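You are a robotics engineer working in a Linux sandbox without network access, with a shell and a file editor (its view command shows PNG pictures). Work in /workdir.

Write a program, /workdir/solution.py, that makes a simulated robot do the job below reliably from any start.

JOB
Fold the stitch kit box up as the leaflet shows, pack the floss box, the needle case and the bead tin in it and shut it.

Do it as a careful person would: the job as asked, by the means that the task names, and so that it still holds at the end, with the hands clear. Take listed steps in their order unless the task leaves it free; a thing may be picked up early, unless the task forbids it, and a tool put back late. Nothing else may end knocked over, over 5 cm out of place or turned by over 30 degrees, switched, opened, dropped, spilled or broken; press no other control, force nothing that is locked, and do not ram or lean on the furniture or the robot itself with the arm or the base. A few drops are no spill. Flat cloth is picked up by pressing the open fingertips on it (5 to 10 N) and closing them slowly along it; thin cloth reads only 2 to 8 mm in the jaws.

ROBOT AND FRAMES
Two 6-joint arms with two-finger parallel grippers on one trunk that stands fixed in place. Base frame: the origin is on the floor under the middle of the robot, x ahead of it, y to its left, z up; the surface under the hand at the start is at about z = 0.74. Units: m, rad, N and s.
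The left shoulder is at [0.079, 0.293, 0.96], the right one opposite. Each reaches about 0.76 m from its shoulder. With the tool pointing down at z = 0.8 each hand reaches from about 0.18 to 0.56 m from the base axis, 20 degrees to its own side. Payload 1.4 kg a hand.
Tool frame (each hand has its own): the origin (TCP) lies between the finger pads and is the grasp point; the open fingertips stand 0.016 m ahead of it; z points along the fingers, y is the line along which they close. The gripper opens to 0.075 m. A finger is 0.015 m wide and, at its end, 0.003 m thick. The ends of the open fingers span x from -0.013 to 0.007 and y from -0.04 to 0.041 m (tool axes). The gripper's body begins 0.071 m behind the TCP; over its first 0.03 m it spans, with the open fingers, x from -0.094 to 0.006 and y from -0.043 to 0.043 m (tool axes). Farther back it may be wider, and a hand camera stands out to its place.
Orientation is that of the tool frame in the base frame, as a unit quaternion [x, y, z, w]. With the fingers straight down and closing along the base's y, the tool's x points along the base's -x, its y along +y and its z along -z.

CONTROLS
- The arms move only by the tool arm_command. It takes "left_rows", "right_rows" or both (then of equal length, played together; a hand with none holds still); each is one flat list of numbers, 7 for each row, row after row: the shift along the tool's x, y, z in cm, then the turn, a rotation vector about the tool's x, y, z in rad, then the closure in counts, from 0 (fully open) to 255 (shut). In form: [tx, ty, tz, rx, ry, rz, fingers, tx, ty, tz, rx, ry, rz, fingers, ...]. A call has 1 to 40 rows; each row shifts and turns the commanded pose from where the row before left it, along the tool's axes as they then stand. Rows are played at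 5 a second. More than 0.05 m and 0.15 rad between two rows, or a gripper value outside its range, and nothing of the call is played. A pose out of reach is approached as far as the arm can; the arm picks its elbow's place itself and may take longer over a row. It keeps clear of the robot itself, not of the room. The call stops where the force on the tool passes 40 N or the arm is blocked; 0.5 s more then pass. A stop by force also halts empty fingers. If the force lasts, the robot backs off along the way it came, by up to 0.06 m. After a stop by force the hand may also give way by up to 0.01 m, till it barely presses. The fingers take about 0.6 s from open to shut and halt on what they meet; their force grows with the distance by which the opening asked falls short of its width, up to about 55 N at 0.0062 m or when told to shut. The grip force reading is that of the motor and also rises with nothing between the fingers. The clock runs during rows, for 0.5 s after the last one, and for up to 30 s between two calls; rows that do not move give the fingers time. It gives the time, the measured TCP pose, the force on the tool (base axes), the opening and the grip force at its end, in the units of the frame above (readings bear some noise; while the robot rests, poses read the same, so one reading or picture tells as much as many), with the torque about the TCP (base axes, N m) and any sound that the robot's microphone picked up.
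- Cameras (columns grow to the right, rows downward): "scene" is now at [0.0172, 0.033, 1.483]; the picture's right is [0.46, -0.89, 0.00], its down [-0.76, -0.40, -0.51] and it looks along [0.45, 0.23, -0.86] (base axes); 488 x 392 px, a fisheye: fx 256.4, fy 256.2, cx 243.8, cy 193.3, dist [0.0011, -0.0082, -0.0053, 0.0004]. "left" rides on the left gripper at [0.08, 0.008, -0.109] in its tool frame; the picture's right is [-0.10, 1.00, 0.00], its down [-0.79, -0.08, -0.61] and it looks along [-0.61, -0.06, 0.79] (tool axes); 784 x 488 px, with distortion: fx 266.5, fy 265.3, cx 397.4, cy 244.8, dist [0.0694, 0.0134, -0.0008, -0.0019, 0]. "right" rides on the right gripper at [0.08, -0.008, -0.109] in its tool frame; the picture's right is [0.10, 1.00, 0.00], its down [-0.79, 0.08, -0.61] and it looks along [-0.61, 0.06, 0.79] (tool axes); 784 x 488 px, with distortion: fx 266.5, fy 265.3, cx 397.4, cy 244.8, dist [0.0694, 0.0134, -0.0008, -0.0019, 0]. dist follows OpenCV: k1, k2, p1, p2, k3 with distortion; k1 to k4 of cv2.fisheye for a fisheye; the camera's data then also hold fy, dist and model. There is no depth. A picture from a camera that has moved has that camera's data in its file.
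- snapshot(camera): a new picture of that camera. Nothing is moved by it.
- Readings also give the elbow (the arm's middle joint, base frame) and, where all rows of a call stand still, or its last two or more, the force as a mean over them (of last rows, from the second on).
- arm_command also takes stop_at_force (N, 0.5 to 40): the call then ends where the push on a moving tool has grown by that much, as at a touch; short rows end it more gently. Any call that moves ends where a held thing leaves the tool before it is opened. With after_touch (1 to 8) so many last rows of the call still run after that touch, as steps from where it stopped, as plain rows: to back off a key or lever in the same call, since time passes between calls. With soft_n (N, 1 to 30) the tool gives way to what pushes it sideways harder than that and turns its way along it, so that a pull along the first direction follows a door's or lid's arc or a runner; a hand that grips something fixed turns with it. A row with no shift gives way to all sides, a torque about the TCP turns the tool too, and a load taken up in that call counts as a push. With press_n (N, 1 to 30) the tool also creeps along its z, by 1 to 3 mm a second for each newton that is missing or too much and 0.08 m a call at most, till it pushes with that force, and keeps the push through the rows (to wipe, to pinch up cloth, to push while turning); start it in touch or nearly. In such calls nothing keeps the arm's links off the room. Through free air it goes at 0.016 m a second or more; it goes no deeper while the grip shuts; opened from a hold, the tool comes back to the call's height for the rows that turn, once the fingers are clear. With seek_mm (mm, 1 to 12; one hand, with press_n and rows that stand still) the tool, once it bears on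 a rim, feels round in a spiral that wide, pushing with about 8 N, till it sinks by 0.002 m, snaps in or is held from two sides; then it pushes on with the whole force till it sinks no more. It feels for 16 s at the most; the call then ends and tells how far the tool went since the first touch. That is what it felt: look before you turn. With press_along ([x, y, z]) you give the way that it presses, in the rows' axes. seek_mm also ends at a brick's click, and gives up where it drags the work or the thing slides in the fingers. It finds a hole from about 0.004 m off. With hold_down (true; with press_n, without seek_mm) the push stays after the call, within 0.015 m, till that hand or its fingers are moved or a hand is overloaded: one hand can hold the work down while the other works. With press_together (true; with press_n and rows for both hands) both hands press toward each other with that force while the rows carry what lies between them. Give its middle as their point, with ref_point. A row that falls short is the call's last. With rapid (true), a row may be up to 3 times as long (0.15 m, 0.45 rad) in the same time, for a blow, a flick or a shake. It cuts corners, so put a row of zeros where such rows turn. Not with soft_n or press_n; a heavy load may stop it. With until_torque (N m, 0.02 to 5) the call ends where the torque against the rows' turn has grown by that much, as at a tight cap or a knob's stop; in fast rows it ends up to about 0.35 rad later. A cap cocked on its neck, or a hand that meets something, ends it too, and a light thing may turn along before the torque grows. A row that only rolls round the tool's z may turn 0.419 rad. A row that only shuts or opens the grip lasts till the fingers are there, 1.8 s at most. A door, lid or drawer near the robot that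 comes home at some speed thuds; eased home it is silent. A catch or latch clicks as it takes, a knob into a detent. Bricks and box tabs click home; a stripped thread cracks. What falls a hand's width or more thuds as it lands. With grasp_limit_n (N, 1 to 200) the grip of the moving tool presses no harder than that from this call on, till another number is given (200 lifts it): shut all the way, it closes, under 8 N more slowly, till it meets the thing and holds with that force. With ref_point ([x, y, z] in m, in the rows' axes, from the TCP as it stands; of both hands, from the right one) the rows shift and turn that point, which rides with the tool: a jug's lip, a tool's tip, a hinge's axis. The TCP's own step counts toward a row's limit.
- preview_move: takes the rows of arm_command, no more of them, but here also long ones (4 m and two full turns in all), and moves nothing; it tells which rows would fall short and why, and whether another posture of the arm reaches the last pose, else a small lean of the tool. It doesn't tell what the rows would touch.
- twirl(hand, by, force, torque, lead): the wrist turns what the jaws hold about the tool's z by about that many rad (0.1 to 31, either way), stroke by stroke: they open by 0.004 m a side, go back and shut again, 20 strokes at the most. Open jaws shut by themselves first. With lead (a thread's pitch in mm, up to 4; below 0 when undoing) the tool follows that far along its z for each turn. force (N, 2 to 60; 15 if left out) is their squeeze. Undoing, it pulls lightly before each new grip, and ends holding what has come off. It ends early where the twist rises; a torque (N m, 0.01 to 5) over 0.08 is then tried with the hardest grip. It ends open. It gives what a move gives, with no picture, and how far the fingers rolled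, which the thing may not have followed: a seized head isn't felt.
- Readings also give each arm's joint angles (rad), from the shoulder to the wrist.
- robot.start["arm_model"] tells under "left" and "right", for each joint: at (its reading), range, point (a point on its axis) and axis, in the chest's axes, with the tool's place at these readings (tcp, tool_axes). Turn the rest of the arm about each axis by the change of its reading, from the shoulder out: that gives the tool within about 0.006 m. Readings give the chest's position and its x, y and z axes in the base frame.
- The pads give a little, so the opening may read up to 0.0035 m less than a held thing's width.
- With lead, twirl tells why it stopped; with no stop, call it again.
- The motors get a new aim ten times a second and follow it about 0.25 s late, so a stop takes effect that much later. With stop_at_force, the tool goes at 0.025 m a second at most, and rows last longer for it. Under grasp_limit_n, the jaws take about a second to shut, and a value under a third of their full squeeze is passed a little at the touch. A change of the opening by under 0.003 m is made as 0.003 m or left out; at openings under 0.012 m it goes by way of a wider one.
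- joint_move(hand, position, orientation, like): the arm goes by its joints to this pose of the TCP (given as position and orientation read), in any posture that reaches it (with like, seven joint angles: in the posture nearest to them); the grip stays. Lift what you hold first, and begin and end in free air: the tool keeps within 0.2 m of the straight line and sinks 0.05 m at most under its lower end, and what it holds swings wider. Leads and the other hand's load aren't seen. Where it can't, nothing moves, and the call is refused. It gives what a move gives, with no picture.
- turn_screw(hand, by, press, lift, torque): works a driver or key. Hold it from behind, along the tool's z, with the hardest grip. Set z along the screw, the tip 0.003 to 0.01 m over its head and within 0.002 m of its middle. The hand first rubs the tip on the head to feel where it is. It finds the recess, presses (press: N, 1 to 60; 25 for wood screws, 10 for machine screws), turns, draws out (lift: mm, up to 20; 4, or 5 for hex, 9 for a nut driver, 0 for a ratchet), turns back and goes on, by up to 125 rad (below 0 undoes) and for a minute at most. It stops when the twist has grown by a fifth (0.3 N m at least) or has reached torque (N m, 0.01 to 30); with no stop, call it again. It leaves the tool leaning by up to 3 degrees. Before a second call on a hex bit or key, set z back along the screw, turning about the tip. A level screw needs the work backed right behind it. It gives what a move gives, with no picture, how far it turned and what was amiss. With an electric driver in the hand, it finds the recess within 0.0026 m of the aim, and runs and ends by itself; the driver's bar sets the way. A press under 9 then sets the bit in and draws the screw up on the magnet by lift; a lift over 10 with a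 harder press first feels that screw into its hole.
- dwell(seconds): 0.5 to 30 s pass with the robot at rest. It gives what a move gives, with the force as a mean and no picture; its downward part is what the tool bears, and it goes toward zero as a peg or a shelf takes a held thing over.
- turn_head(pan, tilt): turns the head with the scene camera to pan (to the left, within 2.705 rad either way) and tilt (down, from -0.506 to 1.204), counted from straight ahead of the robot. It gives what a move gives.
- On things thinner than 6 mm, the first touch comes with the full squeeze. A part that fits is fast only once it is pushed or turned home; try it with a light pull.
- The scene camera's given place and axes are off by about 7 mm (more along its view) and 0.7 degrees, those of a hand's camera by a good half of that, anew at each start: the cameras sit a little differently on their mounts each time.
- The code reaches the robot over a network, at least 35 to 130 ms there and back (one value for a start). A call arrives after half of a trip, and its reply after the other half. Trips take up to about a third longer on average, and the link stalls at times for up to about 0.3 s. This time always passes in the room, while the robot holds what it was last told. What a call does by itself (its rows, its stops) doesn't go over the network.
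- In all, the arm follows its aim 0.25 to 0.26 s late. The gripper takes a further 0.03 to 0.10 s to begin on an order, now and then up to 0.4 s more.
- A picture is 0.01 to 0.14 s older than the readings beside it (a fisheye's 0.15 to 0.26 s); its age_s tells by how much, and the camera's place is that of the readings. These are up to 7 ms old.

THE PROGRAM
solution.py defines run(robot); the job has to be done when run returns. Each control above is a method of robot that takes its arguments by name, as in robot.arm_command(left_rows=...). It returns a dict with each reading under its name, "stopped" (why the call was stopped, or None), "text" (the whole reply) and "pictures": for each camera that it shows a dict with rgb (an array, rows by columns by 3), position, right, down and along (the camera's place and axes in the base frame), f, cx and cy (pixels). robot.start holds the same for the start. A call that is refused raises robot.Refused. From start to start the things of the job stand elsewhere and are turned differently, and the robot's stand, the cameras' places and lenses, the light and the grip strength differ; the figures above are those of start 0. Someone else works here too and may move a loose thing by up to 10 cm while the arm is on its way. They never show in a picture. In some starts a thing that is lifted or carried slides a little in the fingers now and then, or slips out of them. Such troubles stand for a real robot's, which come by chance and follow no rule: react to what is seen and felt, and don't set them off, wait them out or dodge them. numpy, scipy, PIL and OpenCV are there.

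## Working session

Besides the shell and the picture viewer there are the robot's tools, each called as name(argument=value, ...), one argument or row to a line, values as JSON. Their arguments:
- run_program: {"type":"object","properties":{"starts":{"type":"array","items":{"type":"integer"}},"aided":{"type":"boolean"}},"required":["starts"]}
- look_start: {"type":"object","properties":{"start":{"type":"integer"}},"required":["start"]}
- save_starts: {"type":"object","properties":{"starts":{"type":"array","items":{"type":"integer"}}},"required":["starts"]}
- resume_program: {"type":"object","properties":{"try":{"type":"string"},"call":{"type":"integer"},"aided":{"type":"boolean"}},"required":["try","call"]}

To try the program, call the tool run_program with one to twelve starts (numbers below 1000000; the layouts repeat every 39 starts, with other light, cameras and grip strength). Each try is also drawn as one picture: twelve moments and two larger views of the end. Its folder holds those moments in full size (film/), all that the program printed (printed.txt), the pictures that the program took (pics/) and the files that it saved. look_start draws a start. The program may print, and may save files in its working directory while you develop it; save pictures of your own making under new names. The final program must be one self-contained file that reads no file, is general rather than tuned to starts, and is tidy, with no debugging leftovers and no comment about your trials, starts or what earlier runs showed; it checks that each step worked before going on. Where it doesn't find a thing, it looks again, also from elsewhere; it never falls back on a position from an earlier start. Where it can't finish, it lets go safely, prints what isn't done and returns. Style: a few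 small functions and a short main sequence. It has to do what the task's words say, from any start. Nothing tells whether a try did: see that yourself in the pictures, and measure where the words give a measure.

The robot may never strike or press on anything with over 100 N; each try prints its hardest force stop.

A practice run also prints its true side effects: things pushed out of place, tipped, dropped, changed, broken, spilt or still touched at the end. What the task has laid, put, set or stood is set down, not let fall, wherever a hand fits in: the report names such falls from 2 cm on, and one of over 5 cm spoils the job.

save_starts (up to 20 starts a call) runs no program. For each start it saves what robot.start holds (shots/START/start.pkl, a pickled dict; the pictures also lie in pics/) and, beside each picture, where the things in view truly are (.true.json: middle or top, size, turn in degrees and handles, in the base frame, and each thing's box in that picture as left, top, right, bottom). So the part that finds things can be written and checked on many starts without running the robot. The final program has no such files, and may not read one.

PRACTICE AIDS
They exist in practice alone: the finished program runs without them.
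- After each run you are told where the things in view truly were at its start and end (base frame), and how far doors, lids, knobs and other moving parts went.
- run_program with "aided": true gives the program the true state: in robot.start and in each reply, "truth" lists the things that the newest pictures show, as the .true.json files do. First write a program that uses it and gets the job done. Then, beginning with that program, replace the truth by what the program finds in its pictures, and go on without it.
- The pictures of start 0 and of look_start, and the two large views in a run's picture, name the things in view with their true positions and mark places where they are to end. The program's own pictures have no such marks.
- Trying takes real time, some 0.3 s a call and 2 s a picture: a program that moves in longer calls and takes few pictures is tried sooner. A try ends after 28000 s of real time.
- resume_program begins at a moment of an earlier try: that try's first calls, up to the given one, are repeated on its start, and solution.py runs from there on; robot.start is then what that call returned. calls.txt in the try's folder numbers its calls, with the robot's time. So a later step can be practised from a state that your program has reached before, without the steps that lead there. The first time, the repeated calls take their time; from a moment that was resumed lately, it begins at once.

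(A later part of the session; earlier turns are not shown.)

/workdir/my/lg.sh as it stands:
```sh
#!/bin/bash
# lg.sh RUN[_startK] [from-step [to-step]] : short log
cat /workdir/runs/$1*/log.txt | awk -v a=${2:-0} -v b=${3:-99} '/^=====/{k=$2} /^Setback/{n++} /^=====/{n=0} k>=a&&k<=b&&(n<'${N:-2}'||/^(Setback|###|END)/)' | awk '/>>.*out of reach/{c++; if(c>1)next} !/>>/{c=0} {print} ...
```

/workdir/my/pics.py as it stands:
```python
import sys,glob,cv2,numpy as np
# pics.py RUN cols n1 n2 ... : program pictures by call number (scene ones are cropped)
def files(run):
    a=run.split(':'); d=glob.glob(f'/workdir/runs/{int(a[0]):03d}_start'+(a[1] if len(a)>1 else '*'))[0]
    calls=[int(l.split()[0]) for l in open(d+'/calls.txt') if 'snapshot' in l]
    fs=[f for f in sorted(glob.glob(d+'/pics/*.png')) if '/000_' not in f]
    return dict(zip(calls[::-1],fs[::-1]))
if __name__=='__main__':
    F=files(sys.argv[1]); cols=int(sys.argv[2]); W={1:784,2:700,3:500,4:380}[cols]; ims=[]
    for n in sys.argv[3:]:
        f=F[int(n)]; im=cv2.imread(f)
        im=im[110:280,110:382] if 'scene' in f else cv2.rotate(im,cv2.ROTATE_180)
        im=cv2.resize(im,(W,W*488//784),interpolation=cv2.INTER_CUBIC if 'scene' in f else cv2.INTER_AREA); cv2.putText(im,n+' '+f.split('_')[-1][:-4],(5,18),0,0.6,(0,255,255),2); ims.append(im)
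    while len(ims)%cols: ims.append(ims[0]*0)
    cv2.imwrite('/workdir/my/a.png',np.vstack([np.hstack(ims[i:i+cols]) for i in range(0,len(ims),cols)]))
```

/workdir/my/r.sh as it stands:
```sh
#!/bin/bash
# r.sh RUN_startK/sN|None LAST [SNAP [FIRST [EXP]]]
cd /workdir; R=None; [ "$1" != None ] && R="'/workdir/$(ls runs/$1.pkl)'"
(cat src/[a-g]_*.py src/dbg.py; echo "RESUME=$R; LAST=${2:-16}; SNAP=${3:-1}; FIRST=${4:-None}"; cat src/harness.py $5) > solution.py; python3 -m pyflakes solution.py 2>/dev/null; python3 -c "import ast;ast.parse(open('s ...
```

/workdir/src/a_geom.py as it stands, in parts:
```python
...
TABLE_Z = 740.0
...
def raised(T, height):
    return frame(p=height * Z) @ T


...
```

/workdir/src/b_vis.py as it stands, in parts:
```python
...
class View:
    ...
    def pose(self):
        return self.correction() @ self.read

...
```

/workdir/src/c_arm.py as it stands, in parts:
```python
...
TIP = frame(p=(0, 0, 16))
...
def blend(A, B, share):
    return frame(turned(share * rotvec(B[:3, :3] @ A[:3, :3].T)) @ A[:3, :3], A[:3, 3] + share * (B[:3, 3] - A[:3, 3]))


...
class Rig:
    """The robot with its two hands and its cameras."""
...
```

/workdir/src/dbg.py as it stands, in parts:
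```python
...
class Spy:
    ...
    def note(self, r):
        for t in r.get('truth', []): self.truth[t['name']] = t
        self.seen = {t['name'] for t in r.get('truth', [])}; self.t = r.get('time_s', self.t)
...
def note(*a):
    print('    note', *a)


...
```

```bash
cd /workdir; W=200 N=2 my/lg.sh 060_start27 3 3 | head -24; W=150 N=1 my/lg.sh 060_start27 6 6 | head -22; W=200 N=1 my/lg.sh 060_start28 13 13 | tail -8; W=200 N=1 my/lg.sh 060_start35 1 1 | grep -B4 Setb; python3 my/pics.py 060:26 1 3
```

```text
===== 3 fold up the right side
 84 look n107 [439.3 -7.3 87.9] r[-2 3 3 2 -1 -2] | box[440 -5 1] 86 LID-1
 87 look n142 [439.3 -6.1 87.3] l[0 3 -2 -1 0 2] | box[440 -5 1] 86 LID-1
 88 in t178 l[97.4 5.8 0.8] F[-12 -6 -5] w61 r[-24.4 7.4 2.4] F[8 -2 -19] | box[440 -5 1] 86 LID-1
 90 up 38 t184 l[90.5 5.4 28.1] F[-12 -1 -2] w61 r[-23.6 7.3 2.4] F[6 0 -20] | box[440 -6 1] 86 LID-1 RS33
 91 up 38 t186 l[90.3 5.4 28.2] F[-13 -1 -2] w61 r[-23.6 7.3 2.4] F[7 -1 -20] | box[440 -6 1] 86 LID-1 RS33
 >>92 left hand (row 2: the arm would meet the other arm; short by 0.003 m and 0.0 rad)
Setback (fold up the right side): a hand cannot get there
103 look n320 [440.3 -4.6 86.6] share 0.90 | box[440 -5 1] 86 LID-1 RS16
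106 look n605 [438 -5.1 86.6] RS14 l[-1 -1 -1 -1 1 1] r[4 1 -1 0 -3 -4] | box[440 -5 1] 86 LID-1 RS16
109 look n101 [439.9 -6.8 87.3] r[1 2 3 1 -1 -3] | box[440 -5 1] 86 LID-1 RS16
111 look n74 [439.5 -8.2 86.7] RS14 l[0 1 -2 0 1 2] | box[440 -5 1] 86 LID-1 RS16
113 under t218 l[36.2 -9.2 20.2] F[0 7 5] | box[440 -5 1] 86 LID-1 RS16
114 over 144 2 t219 l[34.9 -13.1 36.6] F[1 2 1] | box[440 -5 1] 86 LID-1 RS16
115 over 159 0 t222 l[-23.6 -10.6 43.5] F[-2 -4 -3] | box[440 -5 1] 86 LID-1 RS16
121 look n394 [438.8 -5 86.5] RS12 r[0 4 2 1 -1 -4] l[0 1 -2 0 1 2] | box[440 -5 2] 86 LID-1 RS16
Setback (fold up the right side): the side springs back
##### 3 call 157 t298 True box[440 -4 1] 86 LID-1 RS94
===== 6 fold the front over the ears
190 look n92 [412.7 67.5 1 ] l[0 2 0 0 1 1] | box[416 69 2] 0 LBE-7
191 gripped t372 l[-87.5 0.6 16.3] F[0 0 0] w2 | box[415 68 2] 0 LBE-7
192 slid t374 l[-89.1 -0.5 15.9] F[-5 2 -3] w2 | box[401 60 3] -1 t1 LBE-7
195 look n348 [397.9 59.4 -0.6] l[-3 2 -1 1 1 1] | box[401 60 2] -1 LBE-7
198 look n124 [397.6 58.6 -0.6] l[-2 2 -1 0 1 1] | box[401 60 2] -1 LBE-7
201 look n124 [396.4 59.1 -0.2] r[-1 4 0 1 -2 -4] | box[401 60 1] -1 LBE-7
202 in t391 r[-3.8 -137.9 3.4] F[3 13 -5] w60 l[1.4 20.1 0.1] F[0 -7 -21] | box[401 60 1] -1 LBE-7
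204 up 56 t397 r[-2.4 -81.9 59.1] F[1 4 -2] w60 l[1.3 20.1 0.1] F[0 -8 -20] | box[401 60 1] -1 FW5.8 WT84.3 IW12.1 LBE-7
207 f70 t407 r[-2 -74.8 53.3] F[1 4 -1] | box[401 60 1] -1 FW41.1 WT96.2 IW8.9 LBE-7
210 look n332 [397.5 59.3 -0.5] FW25 l[0 2 4 -1 1 1] | box[401 60 1] -1 FW17.0 WT49.1 IW1.8 LBE-7
211 roll t414 r[-2.8 -81 41.5] F[-2 3 2] w58 | box[401 60 1] -1 FW34.9 WT49.2 LBE-7
212 roll t417 r[-6.6 -82.6 15.4] F[2 7 -2] w42 | box[401 60 1] -1 FW38.0 WT48.6 LBE-7
213 roll t419 r[-7.5 -92.9 11.8] F[5 8 -11] w35 | box[401 60 1] -1 FW41.4 WT52.2 LBE-7
214 gap24 t423 r[-7 -90.9 19.3] F[-1 4 -3] w23 | box[401 60 1] -1 FW52.3 WT52.9 LBE-7
 >>215 stopped in row 5 (right hand): the held thing left the tool
 >>216 stopped in row 7 (right hand): the held thing left the tool
217 gap14 t429 r[-6.2 -85.6 24.8] F[0 4 -6] w14 | box[400 59 1] -1 FW66.1 WT44.5 LBE-7
218 hook t436 r[-8.6 -136.1 25 ] F[-7 -11 1] w27 l[0.3 27 1.9] F[0 8 -22] | box[400 59 1] -1 FW14.4 WT59.1 IW3.4 LBE-7
219 hook t440 r[-9.4 -137.2 11.8] F[1 -2 -17] w27 l[0.5 26.6 1.6] F[0 4 -24] | box[400 59 1] -1 WT70.3 IW7.6 LBE-7
220 hook t444 r[-10.4 -131.3 11.6] F[7 10 -8] w28 l[1.2 25.4 1.6] F[-2 1 -26] | box[400 59 1] -1 WT71.4 IW5.3 LBE-7
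 note locked 94608.96 sprung 100707.875 clicks 0
267 look n32 [394.9 -18.7 9.8] r[2 5 5 3 -1 0] m0.04 | box[408 -5 1] 9 BW27 FL74? LBE99 LLW91 RLW93
267 held [427.7 -0.1 6.1] [429.4 1 66 ] | fuv[33 15 84]0t4 n[439 -275 8]4 b[513 -338 9]44
 note lag [-3.4 -2.1]
269 down t589 r[12.1 13.1 10.2] F[2 2 -4] w41 | fuv[7 18 13]3 n[439 -275 8]4 b[513 -338 9]44
271 look n106 [403.8 -16.6 8.1] r[-7 1 2 2 -1 1] | box[408 -6 1] 9 BW27 FL74? LBE99 LLW91? RLW93
271 packed [408 6.1 10.6] | fuv[7 19 13]3 n[439 -275 8]4 b[513 -338 9]44
Setback (pack the floss box): the floss box lies askew
##### 13 call 287 t620 True box[408 -4 1] 9 BW25 FL74? LBE99 LLW91? RBE83 RLW93
 17 down t28 r[124.3 -558.1 3.8] F[0 0 0] w43 | f[523 -47 10]-78 n[632 -23 8]21 b[335 -367 10]-48
 20 found f[521 -48.1 102.8] n[631.5 -23.2 22.6] b[331 -365.5 56.4] | f[523 -47 10]-78 n[632 -23 8]21 b[335 -368 9]-48
 22 hover [515.7 -40.8 101.3] lean 12 | f[506 -47 10]-79 n[632 -23 8]21 b[335 -368 9]-48
 23 grasped t46 r[525.5 -43.9 22.3] F[-1 -1 -3] | f[499 -38 18]-79t25 n[632 -23 8]21 b[335 -368 9]-48
Setback (make room): the floss box is not in the fingers
```

```bash
cd /workdir; grep -h ">>" runs/060_start26/log.txt runs/060_start27/log.txt runs/060_start2/log.txt runs/058_start29/log.txt | grep "out of reach" | sed -E 's/^ *>>[0-9]* //' | cut -c1-300 | awk '{k=$0; gsub(/[0-9.]+/,"#",k); if(c[k]++<3) print}'; grep -h "out of reach" runs/0[45]*/log.txt | sed -E 's/^ *>>[0-9]* //; s/[0-9.]+/#/g' | sort | uniq -c | sort -rn | head -8 | cut -c1-260
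```

```text
left hand out of reach, approached as far as the arm can: row 3 (row 3: the arm would meet the other arm; short by 0.003 m and 0.0 rad)
left hand out of reach, approached as far as the arm can: row 11 (row 11: the arm would meet the other arm; short by 0.008 m and 0.017 rad)
left hand out of reach, approached as far as the arm can: row 15 (row 15: the arm would meet the other arm; short by 0.003 m and 0.0 rad)
right hand out of reach, approached as far as the arm can: row 5 (row 5: the arm would meet the robot's body; short by 0.01 m and 0.035 rad)
right hand out of reach, approached as far as the arm can: row 1 (row 1: the arm would meet the robot's body; short by 0.012 m and 0.035 rad)
right hand out of reach, approached as far as the arm can: row 1 (row 1: the arm would meet the robot's body; short by 0.01 m and 0.035 rad)
     66 left hand out of reach, approached as far as the arm can: row # (row #: joint # at its end (# is at the shoulder); short by # m and # rad)
     27 right hand out of reach, approached as far as the arm can: row # (row #: the arm would meet the other arm; short by # m and # rad)
     25 right hand out of reach, approached as far as the arm can: row # (row #: joint # at its end (# is at the shoulder); short by # m and # rad)
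     21 right hand out of reach, approached as far as the arm can: row # (row #: the arm can't take that pose from this posture; short by # m and # rad)
      3 left hand out of reach, approached as far as the arm can: row # (row #: the arm would meet the robot's body; short by # m and # rad)
      3 left hand out of reach, approached as far as the arm can: row # (row #: the arm would meet the other arm; short by # m and # rad)
```

```bash
cd /workdir; cat > my/xa.py <<'EOF'
def run(robot):
    rig = Rig(robot); h = rig.right; L = open('log.txt', 'w')
    def P(*a): print(*a, file=L, flush=True)
    def raw(steps):
        r = rig.note(robot.arm_command(right_rows=h.rows(steps)))
        P('  ', [l for l in r['text'].split('\n') if not l.startswith(('left_', 'right_', 'time_s', 'chest', 'head', 'truth'))], 'aim', h.aim[:3, 3], 'read', h.read[:3, 3], h.force)
        return r
    def line(T, n): return [(blend(h.aim, T, s), 0) for s in np.linspace(0, 1, n + 1)[1:]]
    A = pose((330, -60, 60))
    r = raw(line(A, 12)); P(list(r))
    raw(line(pose((330, -60, -45)), 8))
    P('into the body under load')
    B = pose((170, -60, -45))
    rows = line(B, 16); a0 = h.aim
    P(robot.preview_move(right_rows=h.rows(rows))); h.aim = a0
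    raw(rows)
    raw([(h.aim, 0)] * 3)
    raw(line(raised(h.aim, 105), 8))
    P('joint move')
    T = A @ np.linalg.inv(TIP)
    r = rig.note(robot.joint_move(hand='right', position=list((T[:3, 3] + TABLE_Z * Z) / 1000), orientation=list(Rotation.from_matrix(T[:3, :3]).as_quat()), like=list(r['right_joint angles'])))
    P(r['time_s'], r['stopped'], h.read[:3, 3]); h.aim = A
    raw([(h.aim, 0)] * 3)
    raw(line(pose((330, -60, -45)), 8))
    raw(line(A, 8))
EOF
my/r.sh None 0 0 None my/xa.py
```

```text
(no output)
```

run_program(
  starts=[28],
  aided=true,
)

```text
start 28: the program ran to its end; ended at 17 s after 10 calls; force stops 1, the hardest at 40 N; side effects: none; picture: runs/061_start28/film.png
truly, at the start (base frame, m): stitch kit box middle [0.363, 0.304, 0.741], turned -178.0 degrees; floss box middle [0.354, -0.146, 0.75], turned -149.0 degrees; stitch kit box inside top [0.363, 0.302, 0.743], turned -178.0 degrees; needle case middle [0.633, -0.051, 0.748], turned 33.0 degrees; bead tin middle [0.376, -0.031, 0.749], turned -89.0 degrees; stitch kit box back wall middle [0.366, 0.208, 0.741], turned to -0.0 degrees (shut 90.0, open 0.0); stitch kit box right back ear middle [0.256, 0.205, 0.741], turned to 0.0 degrees (shut 90.0, open 0.0); stitch kit box right side middle [0.253, 0.3, 0.741], turned to 0.0 degrees (shut 90.0, open 0.0); stitch kit box lid middle [0.369, 0.118, 0.741], turned to 0.0 degrees (shut 90.0, open 0.0); stitch kit box right lid wing middle [0.269, 0.112, 0.741], turned to 0.0 degrees (shut 90.0, open 0.0); stitch kit box left back ear middle [0.477, 0.212, 0.741], turned to 0.0 degrees (shut 90.0, open 0.0); stitch kit box front wall middle [0.36, 0.399, 0.741], turned to -0.0 degrees (shut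 90.0, open 0.0); stitch kit box right front ear middle [0.25, 0.398, 0.741], turned to -0.0 degrees (shut 90.0, open 0.0); stitch kit box left side middle [0.474, 0.307, 0.741], turned to 0.0 degrees (shut 90.0, open 0.0); stitch kit box wall top middle [0.36, 0.427, 0.741], turned to -0.0 degrees (shut 90.0, open 0.0); stitch kit box left lid wing middle [0.469, 0.118, 0.741], turned to 0.0 degrees (shut 90.0, open 0.0)
truly, at the end (base frame, m): stitch kit box middle [0.363, 0.304, 0.741], turned -178.0 degrees; floss box middle [0.354, -0.146, 0.75], turned -149.0 degrees; stitch kit box inside top [0.363, 0.302, 0.743], turned -178.0 degrees; bead tin middle [0.376, -0.031, 0.749], turned -89.0 degrees; stitch kit box lid flap middle [0.372, 0.032, 0.741], turned to 0.0 degrees (shut 90.0, open 0.0); stitch kit box right lid wing middle [0.269, 0.112, 0.741], turned to 0.0 degrees (shut 90.0, open 0.0); stitch kit box lid middle [0.369, 0.118, 0.741], turned to 0.0 degrees (shut 90.0, open 0.0); stitch kit box back wall middle [0.366, 0.208, 0.741], turned to -0.0 degrees (shut 90.0, open 0.0); stitch kit box right back ear middle [0.256, 0.205, 0.741], turned to 0.0 degrees (shut 90.0, open 0.0); stitch kit box right side middle [0.253, 0.3, 0.741], turned to 0.0 degrees (shut 90.0, open 0.0); stitch kit box left lid wing middle [0.469, 0.118, 0.741], turned to 0.0 degrees (shut 90.0, open 0.0); stitch kit box left back ear middle [0.477, 0.212, 0.741], turned to 0.0 degrees (shut 90.0, open 0.0); stitch kit box front wall middle [0.36, 0.399, 0.741], turned to -0.0 degrees (shut 90.0, open 0.0); stitch kit box right front ear middle [0.25, 0.398, 0.741], turned to -0.0 degrees (shut 90.0, open 0.0); stitch kit box left side middle [0.474, 0.307, 0.741], turned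 to 0.0 degrees (shut 90.0, open 0.0); stitch kit box wall top middle [0.36, 0.427, 0.741], turned to -0.0 degrees (shut 90.0, open 0.0)
truly, parts that move: stitch kit box back wall turns from 90 (shut) to 0 (open) degrees: -0 at the start, -0 to -0 on the way, -0 at the end; stitch kit box right back ear turns from 90 (shut) to 0 (open) degrees: 0 at the start, 0 to 0 on the way, 0 at the end; stitch kit box right side turns from 90 (shut) to 0 (open) degrees: 0 at the start, 0 to 0 on the way, 0 at the end; stitch kit box lid turns from 90 (shut) to 0 (open) degrees: 0 at the start, 0 to 0 on the way, 0 at the end; stitch kit box right lid wing turns from 90 (shut) to 0 (open) degrees: 0 at the start, 0 to 0 on the way, 0 at the end; stitch kit box left back ear turns from 90 (shut) to 0 (open) degrees: 0 at the start, 0 to 0 on the way, 0 at the end; stitch kit box front wall turns from 90 (shut) to 0 (open) degrees: -0 at the start, -0 to -0 on the way, -0 at the end; stitch kit box right front ear turns from 90 (shut) to 0 (open) degrees: -0 at the start, -0 to -0 on the way, -0 at the end
```

```bash
cd /workdir; cut -c1-700 runs/061*/log.txt
```

```text
   ["right joints allow a turn about the tool's z of: [1.396, -2.793]"] aim [330. -60.  60.] read [327.6 -62.3  61.5] [-3.9 -4.1 -0.2]
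['stopped', 'text', 'time_s', 'left_position', 'left_orientation', 'left_ft_force', 'left_wrist_torque', 'left_grip_width', 'left_gripper_force', 'left_joint angles', 'left_elbow', 'right_position', 'right_orientation', 'right_ft_force', 'right_wrist_torque', 'right_grip_width', 'right_gripper_force', 'right_joint angles', 'right_elbow', "right joints allow a turn about the tool's z of", 'chest position', 'chest axes', 'head pan, tilt', 'truth', 'pictures']
   ["right joints allow a turn about the tool's z of: [1.396, -2.793]"] aim [330. -60. -45.] read [331.5 -58.4  -1.1] [-3.4 -5.4 23.7]
into the body under load
{'stopped': None, 'text': "right hand would fall short: row 7, 8, 9, 10, 11, 12, 13, 14, 15, 16 (row 7: the arm would meet the robot's body; short by 0.006 m and 0.0 rad; no clear posture reaches the last pose from here)", 'right hand would fall short': "row 7, 8, 9, 10, 11, 12, 13, 14, 15, 16 (row 7: the arm would meet the robot's body; short by 0.006 m and 0.0 rad; no clear posture reaches the last pose from here)", 'truth': [{'name': 'stitch kit box', 'centre': [0.363, 0.304, 0.741], 'size': [0.173, 0.143, 0.003], 'yaw': -178.0, 'tilt': 0, 'foot_top_z': [0.74, 0.743]}, {'name': 'floss box', 'centre': [0.354, -0.146, 0.75], 'size': [0.075, 0.042, 0.02], 'yaw': -149.0, 'tilt': 0, 'foot_top_
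   ["right hand out of reach, approached as far as the arm can: row 7 (row 7: the arm would meet the robot's body; short by 0.006 m and 0.0 rad)", "right joints allow a turn about the tool's z of: [1.222, -2.967]"] aim [170. -60. -45.] read [328.1 -61.   -2.8] [ 5.6 -8.3 27.1]
   ["right joints allow a turn about the tool's z of: [1.222, -2.967]"] aim [170. -60. -45.] read [328.  -61.1  -2.8] [ 6.6 -9.1 26.7]
   ["right joints allow a turn about the tool's z of: [1.222, -2.967]"] aim [170. -60.  60.] read [266.5 -63.1  56.6] [ 1.1 -0.2 -3. ]
joint move
11.9 None [329.4 -62.1  60.5]
   ["right joints allow a turn about the tool's z of: [1.396, -2.793]"] aim [330. -60.  60.] read [329.7 -61.7  60.7] [-3.3 -1.   0.3]
   ["right joints allow a turn about the tool's z of: [1.396, -2.793]", 'stops so far: 1, the hardest at 40 N', 'stopped in row 7 (right hand): the force on the tool passed its limit at 40 N (the readings are from after the stop); the commanded pose is now the measured one'] aim [330. -60. -45.] read [331.9 -59.5   0. ] [1.4 1.5 0.1]
   ["right joints allow a turn about the tool's z of: [1.396, -2.793]", 'stops so far: 1, the hardest at 40 N'] aim [330. -60.  60.] read [329.5 -60.8 101. ] [ 1.6  1.1 -1. ]
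```

```bash
cd /workdir; wc -l src/*; cat src/a_geom.py src/c_arm.py
```

```text
  133 src/a_geom.py
  289 src/b_vis.py
  210 src/c_arm.py
  220 src/d_job.py
   89 src/dbg.py
  173 src/e_items.py
  302 src/f_fold.py
   45 src/g_main.py
   31 src/harness.py
 1492 total
import re

import cv2
import numpy as np
from scipy.optimize import least_squares
from scipy.spatial.transform import Rotation

# Lengths are in mm and angles in degrees; heights count from the table top.
TABLE_Z = 740.0
X, Y, Z = np.eye(3)


class Setback(Exception):
    """A step has not come off."""


def check(ok, complaint):
    if not ok:
        raise Setback(complaint)


def unit(v):
    return np.asarray(v, float) / np.linalg.norm(v)


def rot(axis, deg):
    return Rotation.from_rotvec(unit(axis) * np.radians(deg)).as_matrix()


def frame(R=np.eye(3), p=(0, 0, 0)):
    T = np.eye(4)
    T[:3, :3], T[:3, 3] = R, p
    return T


def about(R, point):
    """The rigid motion that turns by R round a point."""
    return frame(R, point - R @ point)


def apply(T, points):
    return np.asarray(points, float) @ T[:3, :3].T + T[:3, 3]


def flat_frame(x, y, yaw):
    return frame(rot(Z, yaw), (x, y, 0))


def wrap(deg):
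    return (deg + 180) % 360 - 180


def leaning(toward, deg):
    """The way that leans by deg from straight down toward a level direction."""
    return np.sin(np.radians(deg)) * unit(toward) - np.cos(np.radians(deg)) * Z


def raised(T, height):
    return frame(p=height * Z) @ T


def apart(a, b):
    """The level distance between two places."""
    return np.linalg.norm(np.subtract(a[:2], b[:2]))


def polar(out, deg):
    """The way that rises by deg from a level direction."""
    return np.cos(np.radians(deg)) * out + np.sin(np.radians(deg)) * Z


def bearing(way, out):
    """The angle by which a way rises from a level direction, from -90 to 270."""
    return wrap(np.degrees(np.arctan2(way[2], way @ out)) - 90) + 90


# ---------------------------------------------------------------- the blank
# Box axes: u along the front wall, v from the front wall to the lid, z up.
CARD = 2.8


def mirrored(half):
    return half + [(-u, v) for u, v in half[::-1]]


def make_panels():
    """name: (parent, a point of its crease, direction away from the crease, outline).
    The base's crease is the front edge, over which the box is tipped."""
    panels = {
        'base': (None, (0, -73), (0, 1), mirrored([(86.5, -71.6), (86.5, 71.6)])),
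        'front': ('base', (0, -71.6), (0, -1), mirrored([(87.8, -119.6), (87.8, -71.6)])),
        'top': ('front', (0, -119.6), (0, -1), mirrored([(84.5, -126.5), (84.5, -119.6)])),
        'inner': ('top', (0, -126.5), (0, -1), mirrored([(81, -170.9), (84.2, -126.5)])),
        'back': ('base', (0, 71.6), (0, 1), mirrored([(86.7, 71.6), (86.7, 119.6)])),
        'lid': ('back', (0, 119.6), (0, 1), mirrored([(83.2, 119.6), (83.2, 252.5)])),
        'flap': ('lid', (0, 252.5), (0, 1), mirrored([(77, 252.5), (77, 272), (73, 285), (65, 292.5)])),
    }
    halves = {
        'side': ('base', (86.5, 0), (1, 0), [(86.5, -68.2), (134.4, -68.2), (134.4, 68.2), (86.5, 68.2)]),
        'front ear': ('side', (0, -68.2), (0, -1), [(90.7, -68.2), (90.7, -126.6), (122.1, -126.6), (132.4, -106.7), (132.6, -68.2)]),
        'back ear': ('side', (0, 68.2), (0, 1), [(90.2, 68.2), (132.6, 68.2), (132.6, 101.7), (122.5, 122.4), (90.2, 122.4)]),
        'wing': ('lid', (82, 0), (1, 0), [(83.2, 125.2), (93, 127.4), (101.4, 133.6), (113.4, 150.3), (122.1, 167.7), (122.1, 229.2), (83.2, 244.2)]),
        'tab': ('inner', None, None, [(31, -174.4), (64, -174.4), (64, -170.9), (31, -170.9)]),
    }
    for s in (-1, 1):
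        for name, (parent, point, out, outline) in halves.items():
            panels[name, s] = ((parent, s) if parent in halves else parent,
                               point and (s * point[0], point[1]), out and (s * out[0], out[1]),
                               [(s * u, v) for u, v in outline[::s]])
    return panels


PANELS = make_panels()
CREASES = [name for name, panel in PANELS.items() if panel[1]]
SLOTS = [[(s * 30, -67.6), (s * 66.5, -67.6), (s * 66.5, -62.9), (s * 30, -62.9)][::-s] for s in (-1, 1)]


def crease(name):
    """A point and the axis of a panel's crease in the flat blank, and the way out from it."""
    _, point, out, _ = PANELS[name]
    out = np.array([*out, 0.0])
    return np.array([*point, CARD / 2]), np.cross(out, Z), out


def panel_frames(root, folds):
    """For each panel, the motion that takes it from the flat blank to its place."""
    frames = {}
    for name, (parent, point, _, _) in PANELS.items():
        frames[name] = frames[parent] if parent else root
        if point:
            point, axis, _ = crease(name)
            frames[name] = frames[name] @ about(rot(axis, folds[name]), point)
    return frames


# ---------------------------------------------------------------- the arms
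TIP = frame(p=(0, 0, 16))
JOINTS = [0, 1, 3, 4, 5, 6]
STIFFNESS = np.array([72, 72, 72, 9, 9, 9]) * 1000.0  # of the joints, in N mm / rad
MOST_LAG = 112  # the arm counts as blocked when it trails its command by much more


def rotvec(R):
    return Rotation.from_matrix(R).as_rotvec()


def turned(vector):
    return Rotation.from_rotvec(vector).as_matrix()


def pose(tip, along=-Z, closing=Y):
    """A fingertip pose from the way the fingers point and the line on which they close."""
    z = unit(along)
    y = unit(closing - z * (z @ closing))
    return frame(np.column_stack([np.cross(y, z), y, z]), tip)


def blend(A, B, share):
    return frame(turned(share * rotvec(B[:3, :3] @ A[:3, :3].T)) @ A[:3, :3], A[:3, 3] + share * (B[:3, 3] - A[:3, 3]))


def between(start, goal, speed, turn):
    """Even steps from one state to another; a state gives each hand's (command, gap)."""
    legs = [(hand, *start[hand], *goal[hand]) for hand in goal]
    count = max(max(np.linalg.norm(B[:3, 3] - A[:3, 3]) / speed, np.degrees(np.linalg.norm(rotvec(A[:3, :3].T @ B[:3, :3]))) / turn)
                for _, A, _, B, _ in legs)
    return [{hand: (blend(A, B, share), a + share * (b - a)) for hand, A, a, B, b in legs}
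            for share in np.linspace(0, 1, max(1, int(np.ceil(count))) + 1)[1:]]


class Hand:
    """One arm. Its poses are those of the point between the fingertips."""

    def __init__(self, name, start):
        self.name = name
        self.side = 1 if name == 'left' else -1
        model = start['arm_model'][name]
        chest = np.array(start['chest position']) * 1000 - TABLE_Z * Z
        self.rest = np.array(model['at'])[JOINTS]
        self.limits = np.array(model['range'])[JOINTS]
        self.pivots = np.array(model['point'])[JOINTS] * 1000 + chest
        self.axes = np.array([unit(model['axis'][j]) for j in JOINTS])
        self.home = frame(Rotation.from_matrix(np.transpose(model['tool_axes'])).as_matrix(), np.array(model['tcp']) * 1000 + chest) @ TIP
        self.error = np.zeros(6)
        self.mount = np.zeros(3)
        self.note(start)
        self.aim = self.read
        self.gap = 75.0

    def note(self, reply):
        n = self.name
        self.read = frame(Rotation.from_quat(reply[n + '_orientation']).as_matrix(), np.array(reply[n + '_position']) * 1000 - TABLE_Z * Z) @ TIP
        self.joints = np.array(reply[n + '_joint angles'])[JOINTS]
        self.force = np.array(reply[n + '_ft_force'])
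        self.width = reply[n + '_grip_width'] * 1000

    def rows(self, steps):
        """The rows that take the command through these (pose, gap) steps."""
        rows = []
        for T, self.gap in steps:
            step = TIP @ np.linalg.inv(self.aim) @ T @ np.linalg.inv(TIP)
            rows += [*step[:3, 3] / 10, *rotvec(step[:3, :3]), np.clip(255 * (1 - self.gap / 75), 0, 255)]
            self.aim = T
        return [float(value) for value in rows]

    def true(self):
        return frame(turned(np.radians(self.error[3:])) @ self.read[:3, :3], self.read[:3, 3] + self.error[:3])

    def tip(self):
        return self.true()[:3, 3]

    def away(self, point):
        """The level way from the shoulder to a point."""
        return np.array([*np.subtract(point[:2], self.pivots[0, :2]), 0])

    def forward(self, joints):
        """The pose at these joint angles, and its Jacobian."""
        T, pivots, axes = np.eye(4), [], []
        for pivot, axis, angle in zip(self.pivots, self.axes, joints - self.rest):
            pivots.append(apply(T, pivot))
            axes.append(T[:3, :3] @ axis)
            T = T @ about(turned(axis * angle), pivot)
        T = T @ self.home
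        return T, np.vstack([np.cross(axes, T[:3, 3] - pivots).T, np.transpose(axes)])

    def solve(self, target):
        """Joint angles for a pose, and the mm by which they miss it. Its place counts most."""
        joints, weight = np.array([0.5 * -self.side, 0.9, 1.1, 0.6, 1.57, 0]), np.array([1, 1, 1, 40, 40, 40])
        low, high = self.limits.T + [[0.07, 0.07, 0.42, 0.07, 0.07, 0.07], [-0.07] * 6]
        for _ in range(60):
            T, J = self.forward(joints)
            miss = weight * np.r_[target[:3, 3] - T[:3, 3], rotvec(target[:3, :3] @ T[:3, :3].T)]
            J = J * weight[:, None]
            J[:, np.where(miss @ J < 0, joints <= low, joints >= high)] = 0
            step = np.linalg.solve(J.T @ J + (100 * np.linalg.norm(miss) + 1) * np.eye(6), miss @ J)
            if abs(step).max() < 2e-4:
                break
            joints = np.clip(joints + step / max(1, abs(step).max() / 0.4), low, high)
        return joints, np.linalg.norm(miss)

    def nearest(self, target):
        """The pose itself or, where a joint would come to its end, that place with the hand leaning."""
        joints, miss = self.solve(target)
        return target if miss < 0.1 else self.forward(joints)[0]

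    def reaches(self, target):
        """Whether a pose is within the joints' ranges, with the camera clear of the trunk."""
        joints, miss = self.solve(target)
        return miss < 1 and abs(joints[:, None] - self.limits).min() > 0.13 and apply(target, (105, 0, -125))[0] > 172

    def aim_for(self, target, push=None):
        """The command that brings the fingertips to a true pose while they push with a force."""
        target = frame(turned(-np.radians(self.error[3:])) @ target[:3, :3], target[:3, 3] - self.error[:3])
        if push is None:
            return target
        joints = self.solve(target)[0]
        T, J = self.forward(joints)
        bend = J[:3].T @ push / STIFFNESS
        return target @ np.linalg.inv(T) @ self.forward(joints + bend / max(1, np.linalg.norm(J[:3] @ bend) / MOST_LAG))[0]


class Rig:
    """The robot with its two hands and its cameras."""

    def __init__(self, robot):
        self.robot = robot
        self.left, self.right = self.hands = [Hand(name, robot.start) for name in ('left', 'right')]
        self.head_error = None
        self.clicks = 0

    def note(self, reply):
        for hand in self.hands:
            hand.note(reply)
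        self.clicks += ''.join(re.findall(r'heard:.*', reply['text'])).count('click')
        return reply

    def dwell(self, seconds):
        self.note(self.robot.dwell(seconds=seconds))

    def play(self, paths, speed=30, turn=7, wait=0, laden=False, **options):
        """Move hands together through lists of (command, gap of the fingers), by at most
        `speed` mm and `turn` degrees a row, and then keep still for `wait` rows."""
        state = {hand: (hand.aim, hand.gap) for hand in self.hands}
        plan = [state]
        for i in range(max(map(len, paths.values()))):
            goal = {**state, **{hand: path[min(i, len(path) - 1)] for hand, path in paths.items()}}
            for row in between(state, goal, speed, turn):
                plan += between(plan[-1], {**row, **{hand: (hand.nearest(row[hand][0]), row[hand][1]) for hand in paths}}, 46, 8.3)
            state = goal
        plan = plan[1:] + plan[-1:] * wait
        moving, breaks = list(paths), 0
        while plan:
            rows = {hand.name + '_rows': hand.rows([row[hand] for row in plan[:40]]) for hand in moving}
            reply = self.note(self.robot.arm_command(**rows, **options))
            short = [hand for hand in moving if f'{hand.name} hand out of reach' in reply['text']]
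            if not reply['stopped'] and not short:
                plan = plan[40:]
                continue
            row = re.search(r'row (\d+)', reply['text'])
            last = int(row[1]) - 1 if row else len(plan[:40]) - 1
            for hand in self.hands:
                hand.aim, hand.gap = plan[last][hand]
                if reply['stopped'] or hand in short:
                    hand.aim = hand.read
            # Card that springs from between the fingers stops a call too, which does no harm.
            check(not reply['stopped'] or 'left the tool' in reply['stopped'] and not laden, reply['stopped'])
            check(breaks < 7, 'a hand cannot get there')
            rest = plan[last + bool(short):]
            plan = rest and between({hand: (hand.aim, hand.gap) for hand in self.hands}, rest[0], 15, turn) + rest[1:]
            moving, breaks = self.hands, breaks + 1

    def view(self, hand=None, sure=False):
        """A new picture from a hand's camera, or from the head's."""
        name = hand.name if hand else 'scene'
        view = View(self.robot.snapshot(camera=name)['pictures'][name], hand and hand.read[:3, 3])
        if hand:
            view.read[:3, 3] += hand.read[:3, :3] @ hand.mount
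            view.prior = view.error = hand.error * (1 if sure else 0.7)
        elif self.head_error is not None:
            view.prior = view.error = self.head_error
            view.spread = view.spread / 20
        return view

    def find_mount(self, hand):
        """Learn how a camera sits on its hand from where it sees the open fingertips."""
        view = self.view(hand)
        view.error = np.zeros(6)
        corners = np.array([(7, -39.3, -1), (7, 39.3, -1)])
        finger = (view.light < 0.36) & (np.ptp(view.rgb, axis=2) < 0.06)
        rays = []
        for x, y in view.project(apply(hand.read, corners))[0].astype(int):
            labels = cv2.connectedComponents(finger[y - 30:y + 30, x - 30:x + 30].astype(np.uint8))[1]
            if not labels[-1].any():
                return False
            rows, columns = np.nonzero(labels == np.bincount(labels[-1][labels[-1] > 0]).argmax())
            pixel = np.array([columns[rows < rows.min() + 3].mean() + x - 30, rows.min() + y - 30.5])
            rays.append(hand.read[:3, :3].T @ view.read[:3, :3] @ [*(pixel - view.centre) / view.f, 1])
        depths, miss = np.linalg.lstsq(np.column_stack([-rays[0], rays[1]]), corners[1] - corners[0], rcond=None)[:2]
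        shift = corners.mean(0) - depths @ rays / 2 - apply(np.linalg.inv(hand.read), view.read[:3, 3])
        if miss[0] > 9 or np.linalg.norm(shift) > 20:
            return False
        hand.mount = hand.mount + shift
        return True
```

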